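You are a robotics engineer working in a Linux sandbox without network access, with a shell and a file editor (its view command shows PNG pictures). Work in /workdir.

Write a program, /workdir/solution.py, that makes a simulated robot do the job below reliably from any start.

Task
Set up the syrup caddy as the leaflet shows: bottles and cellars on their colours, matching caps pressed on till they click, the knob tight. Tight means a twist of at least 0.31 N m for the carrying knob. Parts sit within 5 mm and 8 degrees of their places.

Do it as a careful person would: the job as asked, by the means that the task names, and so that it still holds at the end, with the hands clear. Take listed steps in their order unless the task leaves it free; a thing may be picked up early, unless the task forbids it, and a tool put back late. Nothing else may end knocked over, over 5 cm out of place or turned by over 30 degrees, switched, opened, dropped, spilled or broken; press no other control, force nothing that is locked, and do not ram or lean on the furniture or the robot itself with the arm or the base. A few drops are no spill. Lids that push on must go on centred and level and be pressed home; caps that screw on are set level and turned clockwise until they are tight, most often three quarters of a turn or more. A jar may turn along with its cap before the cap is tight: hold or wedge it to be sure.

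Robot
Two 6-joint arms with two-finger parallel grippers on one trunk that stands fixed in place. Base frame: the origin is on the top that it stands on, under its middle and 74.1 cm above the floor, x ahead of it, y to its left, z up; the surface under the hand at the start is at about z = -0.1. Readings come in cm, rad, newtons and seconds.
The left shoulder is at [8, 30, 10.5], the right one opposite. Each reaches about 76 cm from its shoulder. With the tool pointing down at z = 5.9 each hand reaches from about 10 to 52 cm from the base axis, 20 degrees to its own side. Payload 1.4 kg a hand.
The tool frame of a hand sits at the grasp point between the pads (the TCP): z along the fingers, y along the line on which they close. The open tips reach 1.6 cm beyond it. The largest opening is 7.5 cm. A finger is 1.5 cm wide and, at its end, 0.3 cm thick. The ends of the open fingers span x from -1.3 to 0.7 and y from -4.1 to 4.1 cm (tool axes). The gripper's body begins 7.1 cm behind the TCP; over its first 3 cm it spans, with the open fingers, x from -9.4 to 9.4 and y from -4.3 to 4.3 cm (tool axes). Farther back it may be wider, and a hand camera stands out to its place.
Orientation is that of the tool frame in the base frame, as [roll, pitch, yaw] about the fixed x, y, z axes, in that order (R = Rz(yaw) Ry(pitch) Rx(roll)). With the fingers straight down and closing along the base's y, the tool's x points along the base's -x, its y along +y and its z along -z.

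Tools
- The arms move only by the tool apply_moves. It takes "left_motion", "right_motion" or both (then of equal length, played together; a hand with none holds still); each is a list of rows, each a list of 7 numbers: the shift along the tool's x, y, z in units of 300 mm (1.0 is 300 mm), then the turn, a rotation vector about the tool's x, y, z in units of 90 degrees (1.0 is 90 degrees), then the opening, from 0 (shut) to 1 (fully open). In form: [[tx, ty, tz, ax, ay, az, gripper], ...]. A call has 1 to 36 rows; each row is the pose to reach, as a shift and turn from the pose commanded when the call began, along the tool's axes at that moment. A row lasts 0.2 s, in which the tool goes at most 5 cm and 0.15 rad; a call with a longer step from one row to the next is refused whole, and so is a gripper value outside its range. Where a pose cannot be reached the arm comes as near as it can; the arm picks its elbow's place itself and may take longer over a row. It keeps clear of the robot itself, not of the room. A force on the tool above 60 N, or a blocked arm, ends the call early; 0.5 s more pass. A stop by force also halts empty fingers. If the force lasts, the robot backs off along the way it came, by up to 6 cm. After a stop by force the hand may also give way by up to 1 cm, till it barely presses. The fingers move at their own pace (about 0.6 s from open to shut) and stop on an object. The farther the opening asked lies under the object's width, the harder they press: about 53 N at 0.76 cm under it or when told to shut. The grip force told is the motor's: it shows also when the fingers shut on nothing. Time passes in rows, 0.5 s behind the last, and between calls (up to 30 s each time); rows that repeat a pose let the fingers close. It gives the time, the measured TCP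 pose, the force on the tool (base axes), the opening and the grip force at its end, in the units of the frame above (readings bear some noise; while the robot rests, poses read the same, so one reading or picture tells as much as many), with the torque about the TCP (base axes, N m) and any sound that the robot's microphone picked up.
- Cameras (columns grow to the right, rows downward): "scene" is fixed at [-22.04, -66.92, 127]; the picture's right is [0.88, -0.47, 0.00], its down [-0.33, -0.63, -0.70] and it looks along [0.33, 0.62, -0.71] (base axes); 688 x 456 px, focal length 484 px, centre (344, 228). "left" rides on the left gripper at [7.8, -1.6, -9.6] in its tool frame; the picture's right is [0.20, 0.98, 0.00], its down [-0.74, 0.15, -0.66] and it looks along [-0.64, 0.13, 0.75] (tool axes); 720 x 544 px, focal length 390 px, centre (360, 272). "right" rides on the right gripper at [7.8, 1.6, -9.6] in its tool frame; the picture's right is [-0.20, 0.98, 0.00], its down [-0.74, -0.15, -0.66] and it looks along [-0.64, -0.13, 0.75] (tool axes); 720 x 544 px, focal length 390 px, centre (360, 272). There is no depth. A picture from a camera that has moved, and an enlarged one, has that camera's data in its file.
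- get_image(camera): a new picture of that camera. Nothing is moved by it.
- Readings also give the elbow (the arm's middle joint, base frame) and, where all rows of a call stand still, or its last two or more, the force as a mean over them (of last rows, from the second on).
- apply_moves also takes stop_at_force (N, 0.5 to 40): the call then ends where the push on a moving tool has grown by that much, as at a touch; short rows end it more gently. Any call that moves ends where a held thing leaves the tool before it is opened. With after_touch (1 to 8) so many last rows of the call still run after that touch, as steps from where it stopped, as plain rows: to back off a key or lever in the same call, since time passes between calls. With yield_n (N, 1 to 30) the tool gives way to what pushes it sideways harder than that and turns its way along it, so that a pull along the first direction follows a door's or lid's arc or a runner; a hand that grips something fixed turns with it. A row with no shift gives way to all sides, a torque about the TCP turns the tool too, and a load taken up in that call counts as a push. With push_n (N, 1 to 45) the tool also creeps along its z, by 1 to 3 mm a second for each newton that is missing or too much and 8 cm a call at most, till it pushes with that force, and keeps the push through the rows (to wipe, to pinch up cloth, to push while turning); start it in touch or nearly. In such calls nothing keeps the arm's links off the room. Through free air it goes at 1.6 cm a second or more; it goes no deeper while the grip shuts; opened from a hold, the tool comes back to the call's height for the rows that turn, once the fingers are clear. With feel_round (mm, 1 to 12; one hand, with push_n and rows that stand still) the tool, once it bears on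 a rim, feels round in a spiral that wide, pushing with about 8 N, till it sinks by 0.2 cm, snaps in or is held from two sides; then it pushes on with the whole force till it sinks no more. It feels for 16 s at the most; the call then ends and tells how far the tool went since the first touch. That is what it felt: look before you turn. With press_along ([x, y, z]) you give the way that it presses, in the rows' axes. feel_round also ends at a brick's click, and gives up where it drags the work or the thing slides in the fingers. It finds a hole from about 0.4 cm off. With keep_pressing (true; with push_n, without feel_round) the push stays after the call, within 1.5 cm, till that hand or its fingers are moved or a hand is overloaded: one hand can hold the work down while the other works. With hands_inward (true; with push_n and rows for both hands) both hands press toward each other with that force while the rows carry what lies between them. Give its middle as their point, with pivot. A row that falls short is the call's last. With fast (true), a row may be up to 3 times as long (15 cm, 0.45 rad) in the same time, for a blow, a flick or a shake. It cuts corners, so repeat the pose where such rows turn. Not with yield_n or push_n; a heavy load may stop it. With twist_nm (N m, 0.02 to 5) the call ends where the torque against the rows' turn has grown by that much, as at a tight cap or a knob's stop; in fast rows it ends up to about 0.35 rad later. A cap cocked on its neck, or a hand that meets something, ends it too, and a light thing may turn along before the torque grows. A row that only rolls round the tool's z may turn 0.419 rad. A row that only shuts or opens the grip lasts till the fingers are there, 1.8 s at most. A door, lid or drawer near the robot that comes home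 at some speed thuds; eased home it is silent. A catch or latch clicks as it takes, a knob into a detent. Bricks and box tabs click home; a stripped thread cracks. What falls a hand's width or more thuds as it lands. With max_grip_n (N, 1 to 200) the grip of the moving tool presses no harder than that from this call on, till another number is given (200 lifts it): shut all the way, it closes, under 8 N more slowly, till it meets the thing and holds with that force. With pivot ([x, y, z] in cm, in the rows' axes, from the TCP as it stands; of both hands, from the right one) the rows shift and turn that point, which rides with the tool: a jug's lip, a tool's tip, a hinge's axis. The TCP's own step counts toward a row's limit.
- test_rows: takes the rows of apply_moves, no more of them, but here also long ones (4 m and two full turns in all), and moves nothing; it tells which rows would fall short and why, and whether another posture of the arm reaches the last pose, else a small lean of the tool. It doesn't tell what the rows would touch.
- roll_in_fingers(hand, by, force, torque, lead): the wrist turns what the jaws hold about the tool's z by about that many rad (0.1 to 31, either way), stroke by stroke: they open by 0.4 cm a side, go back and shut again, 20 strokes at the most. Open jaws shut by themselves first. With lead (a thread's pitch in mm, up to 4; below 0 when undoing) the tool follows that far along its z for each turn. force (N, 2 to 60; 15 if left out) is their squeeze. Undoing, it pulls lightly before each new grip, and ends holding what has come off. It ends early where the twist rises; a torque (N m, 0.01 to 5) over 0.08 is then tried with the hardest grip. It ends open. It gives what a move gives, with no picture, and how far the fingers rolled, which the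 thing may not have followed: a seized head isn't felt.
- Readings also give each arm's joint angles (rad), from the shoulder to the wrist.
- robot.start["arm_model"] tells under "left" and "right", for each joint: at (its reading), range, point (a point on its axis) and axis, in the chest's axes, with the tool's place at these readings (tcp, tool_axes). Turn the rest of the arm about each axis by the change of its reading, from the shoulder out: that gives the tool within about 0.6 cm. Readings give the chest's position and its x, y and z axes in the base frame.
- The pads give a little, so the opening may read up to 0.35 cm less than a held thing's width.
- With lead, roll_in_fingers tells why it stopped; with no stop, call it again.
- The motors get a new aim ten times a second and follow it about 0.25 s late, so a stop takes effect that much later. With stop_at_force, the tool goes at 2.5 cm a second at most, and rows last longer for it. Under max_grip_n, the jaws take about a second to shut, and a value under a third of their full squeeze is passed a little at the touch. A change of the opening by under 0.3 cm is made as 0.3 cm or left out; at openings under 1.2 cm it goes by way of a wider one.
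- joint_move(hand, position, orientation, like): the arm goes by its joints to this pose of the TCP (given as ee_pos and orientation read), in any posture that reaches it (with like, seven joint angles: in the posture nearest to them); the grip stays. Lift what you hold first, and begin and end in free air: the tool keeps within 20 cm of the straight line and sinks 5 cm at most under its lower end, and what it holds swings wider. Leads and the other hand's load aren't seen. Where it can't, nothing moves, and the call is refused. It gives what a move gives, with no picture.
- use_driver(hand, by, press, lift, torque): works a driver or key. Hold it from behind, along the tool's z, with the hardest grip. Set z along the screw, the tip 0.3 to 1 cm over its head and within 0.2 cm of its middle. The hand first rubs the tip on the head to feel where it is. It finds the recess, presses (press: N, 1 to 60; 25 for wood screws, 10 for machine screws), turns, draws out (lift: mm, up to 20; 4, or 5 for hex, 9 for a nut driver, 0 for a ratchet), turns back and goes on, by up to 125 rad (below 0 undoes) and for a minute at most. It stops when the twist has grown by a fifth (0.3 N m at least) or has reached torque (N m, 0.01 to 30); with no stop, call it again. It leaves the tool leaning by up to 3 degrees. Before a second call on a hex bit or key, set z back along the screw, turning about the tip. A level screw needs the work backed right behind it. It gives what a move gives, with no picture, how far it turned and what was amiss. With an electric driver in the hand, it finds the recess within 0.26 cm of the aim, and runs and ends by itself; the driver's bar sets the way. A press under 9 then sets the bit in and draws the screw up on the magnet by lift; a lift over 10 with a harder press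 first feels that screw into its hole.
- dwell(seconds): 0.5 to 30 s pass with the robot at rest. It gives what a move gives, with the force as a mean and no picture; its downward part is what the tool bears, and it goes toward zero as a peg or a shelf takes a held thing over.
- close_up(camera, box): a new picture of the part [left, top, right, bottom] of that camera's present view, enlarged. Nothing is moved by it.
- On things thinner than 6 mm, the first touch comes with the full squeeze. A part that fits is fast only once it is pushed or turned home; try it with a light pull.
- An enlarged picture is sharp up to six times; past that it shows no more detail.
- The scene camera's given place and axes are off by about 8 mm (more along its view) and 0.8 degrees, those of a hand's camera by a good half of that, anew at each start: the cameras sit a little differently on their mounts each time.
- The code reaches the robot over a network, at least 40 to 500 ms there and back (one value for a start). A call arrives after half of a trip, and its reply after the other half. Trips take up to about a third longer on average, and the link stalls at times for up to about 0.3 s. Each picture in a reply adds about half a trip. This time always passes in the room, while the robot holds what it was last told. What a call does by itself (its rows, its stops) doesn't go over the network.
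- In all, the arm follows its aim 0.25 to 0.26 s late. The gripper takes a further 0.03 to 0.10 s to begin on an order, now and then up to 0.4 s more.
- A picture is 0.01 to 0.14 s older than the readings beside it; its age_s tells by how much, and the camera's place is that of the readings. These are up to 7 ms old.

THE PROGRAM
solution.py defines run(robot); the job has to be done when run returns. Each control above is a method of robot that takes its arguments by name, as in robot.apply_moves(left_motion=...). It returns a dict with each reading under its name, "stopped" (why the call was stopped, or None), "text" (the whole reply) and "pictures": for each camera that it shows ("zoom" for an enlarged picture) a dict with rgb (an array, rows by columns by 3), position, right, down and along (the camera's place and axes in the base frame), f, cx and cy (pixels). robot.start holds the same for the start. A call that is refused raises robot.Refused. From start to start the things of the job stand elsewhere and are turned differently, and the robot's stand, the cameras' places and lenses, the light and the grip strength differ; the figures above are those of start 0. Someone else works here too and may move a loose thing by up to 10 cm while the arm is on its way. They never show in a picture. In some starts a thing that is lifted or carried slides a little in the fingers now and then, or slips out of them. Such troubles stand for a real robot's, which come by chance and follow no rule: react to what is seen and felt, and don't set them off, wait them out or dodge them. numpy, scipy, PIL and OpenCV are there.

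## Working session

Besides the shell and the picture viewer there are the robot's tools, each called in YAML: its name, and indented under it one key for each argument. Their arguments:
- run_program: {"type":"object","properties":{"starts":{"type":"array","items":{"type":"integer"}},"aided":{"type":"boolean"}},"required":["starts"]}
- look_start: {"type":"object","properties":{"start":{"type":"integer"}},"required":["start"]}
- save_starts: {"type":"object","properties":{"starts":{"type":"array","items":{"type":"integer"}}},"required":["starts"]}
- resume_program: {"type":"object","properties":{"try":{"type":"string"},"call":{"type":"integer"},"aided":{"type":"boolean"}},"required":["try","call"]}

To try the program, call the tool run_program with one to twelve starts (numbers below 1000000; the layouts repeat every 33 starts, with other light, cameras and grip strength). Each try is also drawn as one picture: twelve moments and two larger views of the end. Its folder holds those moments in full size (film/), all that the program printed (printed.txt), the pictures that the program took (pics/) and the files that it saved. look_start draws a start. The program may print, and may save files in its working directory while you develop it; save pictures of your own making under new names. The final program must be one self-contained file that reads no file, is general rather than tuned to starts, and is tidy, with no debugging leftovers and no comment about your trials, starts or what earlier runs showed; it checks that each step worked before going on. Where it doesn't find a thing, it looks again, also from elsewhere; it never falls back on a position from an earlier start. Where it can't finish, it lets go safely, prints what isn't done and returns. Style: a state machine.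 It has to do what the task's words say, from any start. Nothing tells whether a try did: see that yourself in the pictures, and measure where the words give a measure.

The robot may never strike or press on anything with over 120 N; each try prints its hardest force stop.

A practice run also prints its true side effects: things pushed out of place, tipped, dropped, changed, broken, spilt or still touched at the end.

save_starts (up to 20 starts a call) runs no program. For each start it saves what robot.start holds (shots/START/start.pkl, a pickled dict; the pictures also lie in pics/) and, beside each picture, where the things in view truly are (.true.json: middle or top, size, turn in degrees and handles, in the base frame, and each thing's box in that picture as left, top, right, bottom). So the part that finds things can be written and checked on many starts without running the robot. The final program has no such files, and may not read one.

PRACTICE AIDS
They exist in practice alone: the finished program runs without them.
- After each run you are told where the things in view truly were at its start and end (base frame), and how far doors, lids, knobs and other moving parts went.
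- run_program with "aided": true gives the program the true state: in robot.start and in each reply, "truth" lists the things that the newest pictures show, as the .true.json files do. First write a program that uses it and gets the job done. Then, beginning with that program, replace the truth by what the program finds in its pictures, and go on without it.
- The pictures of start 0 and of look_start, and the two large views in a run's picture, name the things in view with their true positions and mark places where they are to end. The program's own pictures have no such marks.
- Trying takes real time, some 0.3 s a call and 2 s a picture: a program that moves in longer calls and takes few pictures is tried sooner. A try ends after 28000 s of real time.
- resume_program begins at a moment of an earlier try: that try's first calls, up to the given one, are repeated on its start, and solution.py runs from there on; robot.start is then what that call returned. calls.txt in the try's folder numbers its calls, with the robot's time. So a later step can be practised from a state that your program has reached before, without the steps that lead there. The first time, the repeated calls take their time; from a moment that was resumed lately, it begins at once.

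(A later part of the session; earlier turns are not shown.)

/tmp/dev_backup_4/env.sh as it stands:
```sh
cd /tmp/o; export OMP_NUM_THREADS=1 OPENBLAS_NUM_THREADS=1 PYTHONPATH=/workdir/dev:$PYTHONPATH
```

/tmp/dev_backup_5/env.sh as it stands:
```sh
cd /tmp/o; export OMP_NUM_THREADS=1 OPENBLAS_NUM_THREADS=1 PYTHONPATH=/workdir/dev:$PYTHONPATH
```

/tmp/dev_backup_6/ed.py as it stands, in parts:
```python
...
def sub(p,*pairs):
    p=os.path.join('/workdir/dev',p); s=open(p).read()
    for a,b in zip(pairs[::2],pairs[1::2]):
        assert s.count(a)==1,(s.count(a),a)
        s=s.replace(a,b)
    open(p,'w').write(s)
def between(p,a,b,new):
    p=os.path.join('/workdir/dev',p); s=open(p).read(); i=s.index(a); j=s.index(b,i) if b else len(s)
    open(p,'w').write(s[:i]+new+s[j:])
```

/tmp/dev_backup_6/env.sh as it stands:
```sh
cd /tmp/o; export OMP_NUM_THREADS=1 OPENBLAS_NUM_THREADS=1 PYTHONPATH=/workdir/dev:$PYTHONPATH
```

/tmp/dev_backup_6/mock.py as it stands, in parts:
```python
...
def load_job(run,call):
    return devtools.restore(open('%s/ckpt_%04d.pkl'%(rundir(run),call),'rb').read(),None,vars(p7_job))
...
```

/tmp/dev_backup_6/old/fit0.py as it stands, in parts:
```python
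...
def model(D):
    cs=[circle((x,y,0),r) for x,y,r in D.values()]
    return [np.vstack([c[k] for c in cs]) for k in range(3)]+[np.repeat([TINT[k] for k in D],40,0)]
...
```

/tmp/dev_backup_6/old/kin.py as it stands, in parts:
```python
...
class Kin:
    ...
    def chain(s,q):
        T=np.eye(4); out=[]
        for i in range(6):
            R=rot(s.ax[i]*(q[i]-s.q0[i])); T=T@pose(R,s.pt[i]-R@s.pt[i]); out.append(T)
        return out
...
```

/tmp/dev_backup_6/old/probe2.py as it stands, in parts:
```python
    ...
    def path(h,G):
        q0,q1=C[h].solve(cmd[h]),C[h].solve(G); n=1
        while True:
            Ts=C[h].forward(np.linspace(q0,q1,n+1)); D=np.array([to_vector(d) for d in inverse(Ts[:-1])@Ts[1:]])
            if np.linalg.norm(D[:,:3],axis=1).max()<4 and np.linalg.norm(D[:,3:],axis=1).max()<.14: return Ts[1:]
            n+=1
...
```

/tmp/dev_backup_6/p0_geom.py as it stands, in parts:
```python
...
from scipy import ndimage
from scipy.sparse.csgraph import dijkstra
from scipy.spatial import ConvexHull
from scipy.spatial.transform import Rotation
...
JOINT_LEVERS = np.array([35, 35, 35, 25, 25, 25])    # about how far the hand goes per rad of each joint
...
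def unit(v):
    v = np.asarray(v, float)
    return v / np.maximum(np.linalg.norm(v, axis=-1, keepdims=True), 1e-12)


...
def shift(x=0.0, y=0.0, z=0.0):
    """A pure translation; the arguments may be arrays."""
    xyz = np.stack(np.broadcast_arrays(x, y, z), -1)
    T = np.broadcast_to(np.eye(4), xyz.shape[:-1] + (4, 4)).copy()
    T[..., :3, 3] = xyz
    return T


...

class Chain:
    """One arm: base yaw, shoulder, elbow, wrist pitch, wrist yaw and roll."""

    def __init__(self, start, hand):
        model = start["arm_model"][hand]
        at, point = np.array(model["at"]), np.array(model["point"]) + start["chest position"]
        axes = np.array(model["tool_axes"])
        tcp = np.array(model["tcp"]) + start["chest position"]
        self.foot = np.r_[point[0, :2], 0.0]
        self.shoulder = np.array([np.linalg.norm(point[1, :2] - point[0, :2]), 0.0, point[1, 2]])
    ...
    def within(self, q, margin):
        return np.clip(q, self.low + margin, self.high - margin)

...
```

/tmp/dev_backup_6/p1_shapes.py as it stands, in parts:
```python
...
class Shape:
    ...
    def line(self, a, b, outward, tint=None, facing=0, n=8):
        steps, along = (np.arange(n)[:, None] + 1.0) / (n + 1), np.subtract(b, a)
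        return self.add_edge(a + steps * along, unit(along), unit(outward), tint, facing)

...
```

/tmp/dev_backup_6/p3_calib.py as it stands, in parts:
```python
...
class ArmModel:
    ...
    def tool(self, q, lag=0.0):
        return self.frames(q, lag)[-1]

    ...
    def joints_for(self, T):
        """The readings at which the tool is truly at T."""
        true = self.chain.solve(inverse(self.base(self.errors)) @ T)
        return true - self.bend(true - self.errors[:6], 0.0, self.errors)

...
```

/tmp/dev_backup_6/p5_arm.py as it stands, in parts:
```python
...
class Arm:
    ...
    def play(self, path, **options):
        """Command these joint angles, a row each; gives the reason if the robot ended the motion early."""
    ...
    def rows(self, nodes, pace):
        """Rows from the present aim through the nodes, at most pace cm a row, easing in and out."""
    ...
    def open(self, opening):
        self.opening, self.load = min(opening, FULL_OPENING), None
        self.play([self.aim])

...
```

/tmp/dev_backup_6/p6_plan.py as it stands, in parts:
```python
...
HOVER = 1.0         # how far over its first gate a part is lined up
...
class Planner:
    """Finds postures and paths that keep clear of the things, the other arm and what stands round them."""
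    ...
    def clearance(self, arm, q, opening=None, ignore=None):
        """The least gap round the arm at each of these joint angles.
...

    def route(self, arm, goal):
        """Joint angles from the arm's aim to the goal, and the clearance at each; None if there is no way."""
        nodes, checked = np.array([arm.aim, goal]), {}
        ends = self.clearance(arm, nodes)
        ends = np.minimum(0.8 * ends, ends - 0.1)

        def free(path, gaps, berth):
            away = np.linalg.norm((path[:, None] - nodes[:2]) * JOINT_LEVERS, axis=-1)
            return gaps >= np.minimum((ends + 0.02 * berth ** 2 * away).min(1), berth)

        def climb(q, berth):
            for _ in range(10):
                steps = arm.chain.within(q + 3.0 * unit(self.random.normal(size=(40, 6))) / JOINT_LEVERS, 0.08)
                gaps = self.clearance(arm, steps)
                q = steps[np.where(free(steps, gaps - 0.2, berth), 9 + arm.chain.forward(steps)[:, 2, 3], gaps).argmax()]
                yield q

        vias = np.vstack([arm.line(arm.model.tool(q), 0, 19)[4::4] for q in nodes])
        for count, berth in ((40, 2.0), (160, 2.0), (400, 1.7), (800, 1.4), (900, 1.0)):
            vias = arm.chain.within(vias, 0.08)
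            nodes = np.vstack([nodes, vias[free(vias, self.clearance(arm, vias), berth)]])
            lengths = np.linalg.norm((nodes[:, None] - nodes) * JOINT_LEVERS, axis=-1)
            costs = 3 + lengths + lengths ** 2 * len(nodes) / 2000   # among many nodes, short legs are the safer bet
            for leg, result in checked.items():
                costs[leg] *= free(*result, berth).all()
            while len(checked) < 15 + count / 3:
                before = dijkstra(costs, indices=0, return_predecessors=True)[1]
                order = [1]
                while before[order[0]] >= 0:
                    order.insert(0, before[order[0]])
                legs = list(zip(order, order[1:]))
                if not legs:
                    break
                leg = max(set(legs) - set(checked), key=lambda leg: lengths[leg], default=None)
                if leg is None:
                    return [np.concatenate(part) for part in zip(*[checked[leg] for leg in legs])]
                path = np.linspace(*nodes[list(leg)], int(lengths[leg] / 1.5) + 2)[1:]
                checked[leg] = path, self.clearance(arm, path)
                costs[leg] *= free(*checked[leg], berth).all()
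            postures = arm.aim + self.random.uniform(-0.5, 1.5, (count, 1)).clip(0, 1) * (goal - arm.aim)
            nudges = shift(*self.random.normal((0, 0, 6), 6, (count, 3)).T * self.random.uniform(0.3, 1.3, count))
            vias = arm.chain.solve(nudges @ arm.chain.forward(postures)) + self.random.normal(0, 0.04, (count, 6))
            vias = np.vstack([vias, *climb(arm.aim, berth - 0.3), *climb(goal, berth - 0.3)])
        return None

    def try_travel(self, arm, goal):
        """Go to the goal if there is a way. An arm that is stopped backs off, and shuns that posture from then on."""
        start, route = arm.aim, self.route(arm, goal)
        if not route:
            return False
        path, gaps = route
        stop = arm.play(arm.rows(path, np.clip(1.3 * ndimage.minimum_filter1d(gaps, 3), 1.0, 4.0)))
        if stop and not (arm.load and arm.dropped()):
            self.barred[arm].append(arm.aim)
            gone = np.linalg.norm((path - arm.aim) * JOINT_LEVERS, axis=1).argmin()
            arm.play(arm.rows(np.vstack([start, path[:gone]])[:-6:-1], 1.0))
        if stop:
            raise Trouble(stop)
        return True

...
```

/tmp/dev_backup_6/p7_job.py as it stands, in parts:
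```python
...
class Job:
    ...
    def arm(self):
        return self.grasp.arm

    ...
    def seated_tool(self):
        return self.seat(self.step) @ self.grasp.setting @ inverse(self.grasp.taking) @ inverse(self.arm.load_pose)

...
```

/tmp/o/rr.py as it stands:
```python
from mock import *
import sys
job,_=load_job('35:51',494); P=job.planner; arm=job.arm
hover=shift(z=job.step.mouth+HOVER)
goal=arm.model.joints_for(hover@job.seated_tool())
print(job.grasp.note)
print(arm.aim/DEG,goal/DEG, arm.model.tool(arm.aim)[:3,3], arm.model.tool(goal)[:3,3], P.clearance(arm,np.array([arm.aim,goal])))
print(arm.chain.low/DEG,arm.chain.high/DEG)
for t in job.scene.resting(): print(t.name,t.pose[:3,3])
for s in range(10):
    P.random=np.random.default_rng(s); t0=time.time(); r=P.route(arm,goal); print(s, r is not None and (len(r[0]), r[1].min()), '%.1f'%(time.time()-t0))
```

```bash
cd /workdir/dev; sed -i 's/(800, 1.4), (900, 1.0))/(800, 1.4), (1800, 1.0))/' p6_plan.py; . env.sh; python rr.py | tail -10
```

```text
0 (97, np.float64(1.000506019475171)) 5.5
1 False 8.8
2 (92, np.float64(1.000506019475171)) 5.8
3 False 9.9
4 False 9.5
5 False 9.7
6 False 9.7
7 False 9.8
8 False 9.2
9 False 9.5
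```

```bash
cd /workdir/dev; . env.sh; cat > /tmp/o/rr3.py <<'E'
from mock import *
import sys
job,_=load_job('35:51',494); P=job.planner; arm=job.arm
hover=shift(z=job.step.mouth+HOVER)
goal=arm.model.joints_for(hover@job.seated_tool())
def rrt(self,arm,goal,berth=1.0):
    nodes=np.array([arm.aim,goal]); ends=self.clearance(arm,nodes); ends=np.minimum(0.8*ends,ends-0.1)
    def free(path,gaps,berth):
        away=np.linalg.norm((path[:,None]-nodes[:2])*JOINT_LEVERS,axis=-1)
        return gaps>=np.minimum((ends+0.02*berth**2*away).min(1),berth)
    trees=[[arm.aim[None]],[goal[None]]]
    def extend(tree,q):
        away=np.linalg.norm((np.array([p[-1] for p in tree])-q)*JOINT_LEVERS,axis=1); stem=tree[away.argmin()]
        leg=np.linspace(stem[-1],q,int(away.min()/1.5)+2)[1:]
        n=0
        for part in np.array_split(leg,len(leg)//8+1):
            k=np.cumprod(free(part,self.clearance(arm,part),berth)).sum(); n+=k
            if k<len(part): break
        if n: tree.append(np.vstack([stem,leg[:n]]))
        return n==len(leg)
    for k in range(600):
        a,b=trees[k%2],trees[1-k%2]
        q=arm.chain.within(a[self.random.integers(len(a))][-1]+self.random.normal(0,8,6)/JOINT_LEVERS,0.05)
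        m=len(a); extend(a,q)
        if len(a)>m and extend(b,a[-1][-1]):
            return np.vstack([trees[0][-1][1:],trees[1][-1][-2::-1]]),k
for s in range(10):
    P.random=np.random.default_rng(s); t0=time.time(); r=rrt(P,arm,goal); print(s, r is not None and (len(r[0]), r[1]), '%.1f'%(time.time()-t0))
E
python rr3.py
```

```text
0 (118, 425) 2.5
1 (107, 66) 0.4
2 (110, 115) 0.7
3 (104, 161) 1.0
4 (123, 170) 1.0
5 (148, 79) 0.5
6 (120, 262) 1.5
7 (259, 220) 1.2
8 (143, 89) 0.6
9 (144, 295) 1.6
```

```bash
cd /workdir/dev; cat t4.py; cat ed.py; grep -n "JOINT_LEVERS" p*.py
```

```text
from mock import *
import sys
builtins.trace=lambda *a: None
route=Planner.route
def timed(self,arm,goal):
    t0=time.time(); out=route(self,arm,goal)
    if time.time()-t0>.5: pickle.dump((self,arm,goal),open('/tmp/o/hard_%d_%d.pkl'%(N,r.calls),'wb'))
    return out
Planner.route=timed
for N in map(int,sys.argv[1:]):
    n=N%33; r=Mock(n); j=Job(r); j.begin(); rng=np.random.default_rng(N)
    for a in j.arms: a.model.errors[:6]=rng.normal(size=6)*a.model.DOUBT[:6]*(N>32)
    oracle(j,n); P=j.planner; P.fence(); out=[]; t0=time.time(); tr=0
    for st in STEPS:
        t=j.scene.things[st.name]; seat=j.scene.things[st.mate].pose@st.seat; tag=''.join(w[:2] for w in st.name.split())
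        while t.mark:
            try: g=P.plan(st,t)
            except Trouble: out.append(tag+':NONE'); break
            a=g.arm; w=g.note.split(); s='%s:%s%s%s/%.1f'%(tag,a.hand[0].upper(),"'"*int(w[2]),w[6],-g.score)+('s%.0f'%g.slide if g.slide else '')+('RELAY' if g.relay is not None else '')
            t1=time.time()
            try:
                P.park([b for b in j.arms if b is not a][0]); a.opening=g.width+SLACK; r.r[a.hand+'_gripper_width']=a.opening; a.reply=r.reply()
                T=t.pose@g.taking; P.travel(a,a.line(T,g.clear,0)[0]); a.move(a.line(T,g.clear,0),1); r.held[a.hand]=g.width; a.grip(g.width,20); a.load,a.load_pose,t.mark,t.held=t,inverse(g.taking),None,True
                P.rise(a,11); T=(seat if g.relay is None else g.relay)@g.setting; L=a.line(T,st.mouth+HOVER,g.slide); P.travel(a,L[0]); a.move(L,1)
                r.held[a.hand]=0; a.open(g.width+SLACK); P.rise(a,max(g.clear,st.mouth-g.slide if st.slide else 0))
            except Trouble as e: s+='!!%s'%(a.load is not None); a.load=None; r.held[a.hand]=0; P.rise(a,10)
            tr+=time.time()-t1
            if g.score<-1.3 or '!!' in s: out.append(s)
            if g.relay is None: break
            t.rests_at(g.relay,.1,1)
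        t.rests_at(seat,.1,1); t.placed=True
    print(N,'%.0fs/%.0fs'%(time.time()-t0,tr),' '.join(out),flush=True)
import os
def sub(p,*pairs):
    p=os.path.join('/workdir/dev',p); s=open(p).read()
    for a,b in zip(pairs[::2],pairs[1::2]):
        assert s.count(a)==1,(s.count(a),a)
        s=s.replace(a,b)
    open(p,'w').write(s)
def between(p,a,b,new):
    p=os.path.join('/workdir/dev',p); s=open(p).read(); i=s.index(a); j=s.index(b,i) if b else len(s)
    open(p,'w').write(s[:i]+new+s[j:])
p0_geom.py:16:JOINT_LEVERS = np.array([35, 35, 35, 25, 25, 25])    # about how far the hand goes per rad of each joint
p6_plan.py:184:                      + [0.25 * np.linalg.norm((q - barred) * JOINT_LEVERS, axis=1) for barred in self.barred[arm]], 0)
p6_plan.py:210:            away = np.linalg.norm((path[:, None] - nodes[:2]) * JOINT_LEVERS, axis=-1)
p6_plan.py:215:                steps = arm.chain.within(q + 3.0 * unit(self.random.normal(size=(40, 6))) / JOINT_LEVERS, 0.08)
p6_plan.py:224:            lengths = np.linalg.norm((nodes[:, None] - nodes) * JOINT_LEVERS, axis=-1)
p6_plan.py:257:            gone = np.linalg.norm((path - arm.aim) * JOINT_LEVERS, axis=1).argmin()
p6_plan.py:294:        merit = 1 - 0.0012 * np.linalg.norm((postures - arm.aim) * JOINT_LEVERS, axis=1)
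```

```bash
cd /workdir/dev; sed -i 's/(800, 1.4), (1800, 1.0))/(800, 1.4), (900, 1.0))/' p6_plan.py; python - <<'E'
from ed import *
import textwrap
s=open('p6_plan.py').read(); i=s.index('    def route('); j=s.index('    def try_travel')
open('/tmp/o/oldroute.py','w').write('from mock import *\nfrom scipy.sparse.csgraph import dijkstra\n'+textwrap.dedent(s[i:j]))
between('p6_plan.py','    def route(','    def try_travel','''    def route(self, arm, goal):
        """Joint angles from the arm's aim to the goal, or None. Free ways branch out from both ends till two meet."""
        ends = np.array([arm.aim, goal])
        least = self.clearance(arm, ends)
        least = np.minimum(0.8 * least, least - 0.1)

        def advance(way, q):
            """The way, carried on straight towards q for as long as it keeps its berth, which narrows at the ends."""
            leg = np.linspace(way[-1], q, int(joint_distance(way[-1], q) / 1.5) + 2)[1:]
            for part in np.array_split(leg, len(leg) // 10 + 1):
                needed = (least + 0.02 * berth ** 2 * joint_distance(part[:, None], ends)).min(1)
                free = self.clearance(arm, part) >= np.minimum(needed, berth)
                way = np.vstack([way, part[:np.cumprod(free).sum()]])
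                if not free.all():
                    break
            return way

        def branch(ways, q):
            stem = ways[joint_distance(np.array([way[-1] for way in ways]), q).argmin()]
            way = advance(stem, q)
            ways += [way] if len(way) > len(stem) else []
            return way

        trees, lifts = [[q[None]] for q in ends], [list(arm.line(arm.model.tool(q), 16, 4)[::4]) + [q] for q in ends]
        for k, berth in enumerate(np.repeat((2.2, 1.6, 1.0), (200, 400, 1200))):
            ways, lift = trees[k % 2], lifts[k % 2]
            near = ways[self.random.integers(len(ways))][-1] + self.random.normal(0, 8, 6) / JOINT_LEVERS
            own = branch(ways, arm.chain.within(lift.pop() if lift else near, 0.06))
            other = branch(trees[1 - k % 2], own[-1])
            if (other[-1] == own[-1]).all():
                break
        else:
            return None
        path = np.vstack([own, other[-2::-1]])[::-1 if k % 2 else 1]
        for shares in [(0, 1), *np.sort(self.random.uniform(-0.2, 1.2, (min(3 * k, 80), 2)).clip(0, 1))]:
            a, b = np.round(np.multiply(shares, len(path) - 1)).astype(int)
            shortcut = advance(path[:a + 1], path[b])
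            if (shortcut[-1] == path[b]).all():
                path = np.vstack([shortcut, path[b + 1:]])
        return path[1:]

''')
sub('p6_plan.py','''        start, route = arm.aim, self.route(arm, goal)
        if not route:
            return False
        path, gaps = route
        stop = arm.play(arm.rows(path, np.clip(1.3 * ndimage.minimum_filter1d(gaps, 3), 1.0, 4.0)))
''','''        start, path = arm.aim, self.route(arm, goal)
        if path is None:
            return False
        gaps = ndimage.minimum_filter1d(self.clearance(arm, path), 3)
        stop = arm.play(arm.rows(path, np.clip(1.3 * gaps, 1.0, 4.0)))
''',
'np.linalg.norm((q - barred) * JOINT_LEVERS, axis=1)','joint_distance(q, barred)',
'np.linalg.norm((path - arm.aim) * JOINT_LEVERS, axis=1)','joint_distance(path, arm.aim)',
'np.linalg.norm((postures - arm.aim) * JOINT_LEVERS, axis=1)','joint_distance(postures, arm.aim)')
sub('p0_geom.py','from scipy.sparse.csgraph import dijkstra\n','','''class Chain:
''','''def joint_distance(a, b):
    return np.linalg.norm((a - b) * JOINT_LEVERS, axis=-1)


class Chain:
''')
E
. env.sh; cat > /tmp/o/cmp.py <<'E'
from mock import *
import oldroute,sys
new=Planner.route; LOG=[]
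def both(self,arm,goal):
    t0=time.time(); a=oldroute.route(self,arm,goal); t1=time.time(); b=new(self,arm,goal); t2=time.time()
    def st(p):
        if p is None: return [np.nan]*4
        p=np.vstack([arm.aim,p]); g=self.clearance(arm,p); d=np.diff(p,axis=0)*JOINT_LEVERS; u=unit(d); L=np.linalg.norm(d,axis=1); u=u[L>1e-6]
        return [L.sum(),(np.maximum(3-g[1:],0)*L).sum(),np.arccos(np.clip((u[1:]*u[:-1]).sum(1),-1,1)).sum(),g.min()]
    LOG.append([t1-t0,*st(a and a[0]),t2-t1,*st(b)])
    return b
Planner.route=both
exec(open('/workdir/dev/t4.py').read().replace('>.5:','>500:'))
L=np.array(LOG); np.save('/tmp/o/cmp_%s.npy'%sys.argv[1],L)
print(len(L),np.nanmean(L,0),np.isnan(L).sum(0)); print(L[(L[:,0]>1)|(L[:,5]>1)|(L[:,6]>1.3*L[:,1])])
E
(python cmp.py 0 1 2 3 4 5 6 7 8 9 > c1.txt 2>&1 &  python cmp.py 10 11 12 13 14 15 16 17 18 19 > c2.txt 2>&1; wait); cat c1.txt c2.txt
```

```text
0 34s/11s 
1 30s/8s 
2 30s/7s shsp:L12/1.4s6
3 32s/8s shsp:R'28/2.2s6
4 40s/10s shsp:R'12/1.5s6
5 36s/9s reca:L'0/1.3
6 30s/12s losp:L48/1.5
7 43s/9s 
8 42s/16s 
9 35s/9s shsp:R'20/1.7s6
341 [ 0.08 58.44  9.59  1.4   1.48  0.18 55.83 11.31  1.37  1.48] [0 0 0 0 0 0 0 0 0 0]
[[  0.21  53.62  19.01   2.11   1.     1.12  56.39  17.04   2.8    1.  ]
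 [  0.06  61.99   3.29   3.18   2.52   0.27  89.62   3.92   2.92   2.24]
 [  0.07  42.9    8.81   1.44   1.     0.12  66.78  14.96   2.57   1.  ]
 [  0.34  79.95  35.1    3.81   1.     1.23  86.13  20.87   2.63   1.  ]
 [  0.01  34.17   2.66   0.     2.09   0.08  45.73   1.86   4.76   2.55]
 [  0.13  87.67  14.26   3.35   1.26   1.    76.04  13.     2.76   1.26]
 [  0.65 107.09   4.13   3.71   1.     1.01  91.28  14.4    1.23   1.  ]
 [  0.02  71.02   4.89   1.14   1.48   0.06  98.96   9.8    3.91   1.48]
 [  0.33  76.7    7.24   3.26   0.99   1.13  67.83  22.81   1.74   0.99]]
10 35s/8s shsp:L'16/2.3s6
11 33s/9s 
12 33s/8s shsp:L44/1.8s4
13 39s/11s shsp:R'16/1.6s6
14 52s/12s whce:L8/4.0RELAY whce:R16/2.5 yebo:R'48/1.5 reca:L'20/1.4 yeca:L28/1.7
15 34s/11s si:R'36/1.9
16 33s/11s 
17 39s/10s 
18 45s/15s reca:R'12/1.9
19 39s/11s blbo:L'24/1.7
358 [ 0.09 56.51  9.79  1.39  1.46  0.18 54.61 11.63  1.42  1.47] [0 1 1 1 1 0 0 0 0 0]
[[  0.06  69.87   2.84   3.44   2.49   0.12  91.31   5.08   3.34   2.2 ]
 [  0.06  39.93  25.39   1.41   1.     1.28  34.5   18.52   1.01   1.  ]
 [  0.18 100.     3.02   3.85   1.91   1.14  96.36   9.86   4.21   1.72]
 [  1.18  64.85  31.55   5.76   1.     1.1   66.47  37.94   6.85   1.  ]
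 [  0.11 121.56  11.63   3.14   1.05   1.1  106.62  14.77   1.87   1.05]
 [  0.02  66.08   4.21   1.13   1.53   0.06  92.55   8.25   3.89   1.55]
 [  4.33    nan    nan    nan    nan   3.09 105.62  36.92   3.41   1.  ]]
```

```bash
cd /workdir/dev; python build.py dev; df -h /workdir | tail -1; du -sh /workdir/runs
```

```text
2363 lines
/dev/vda        252G   15G   68G  18% /
13G	/workdir/runs
```

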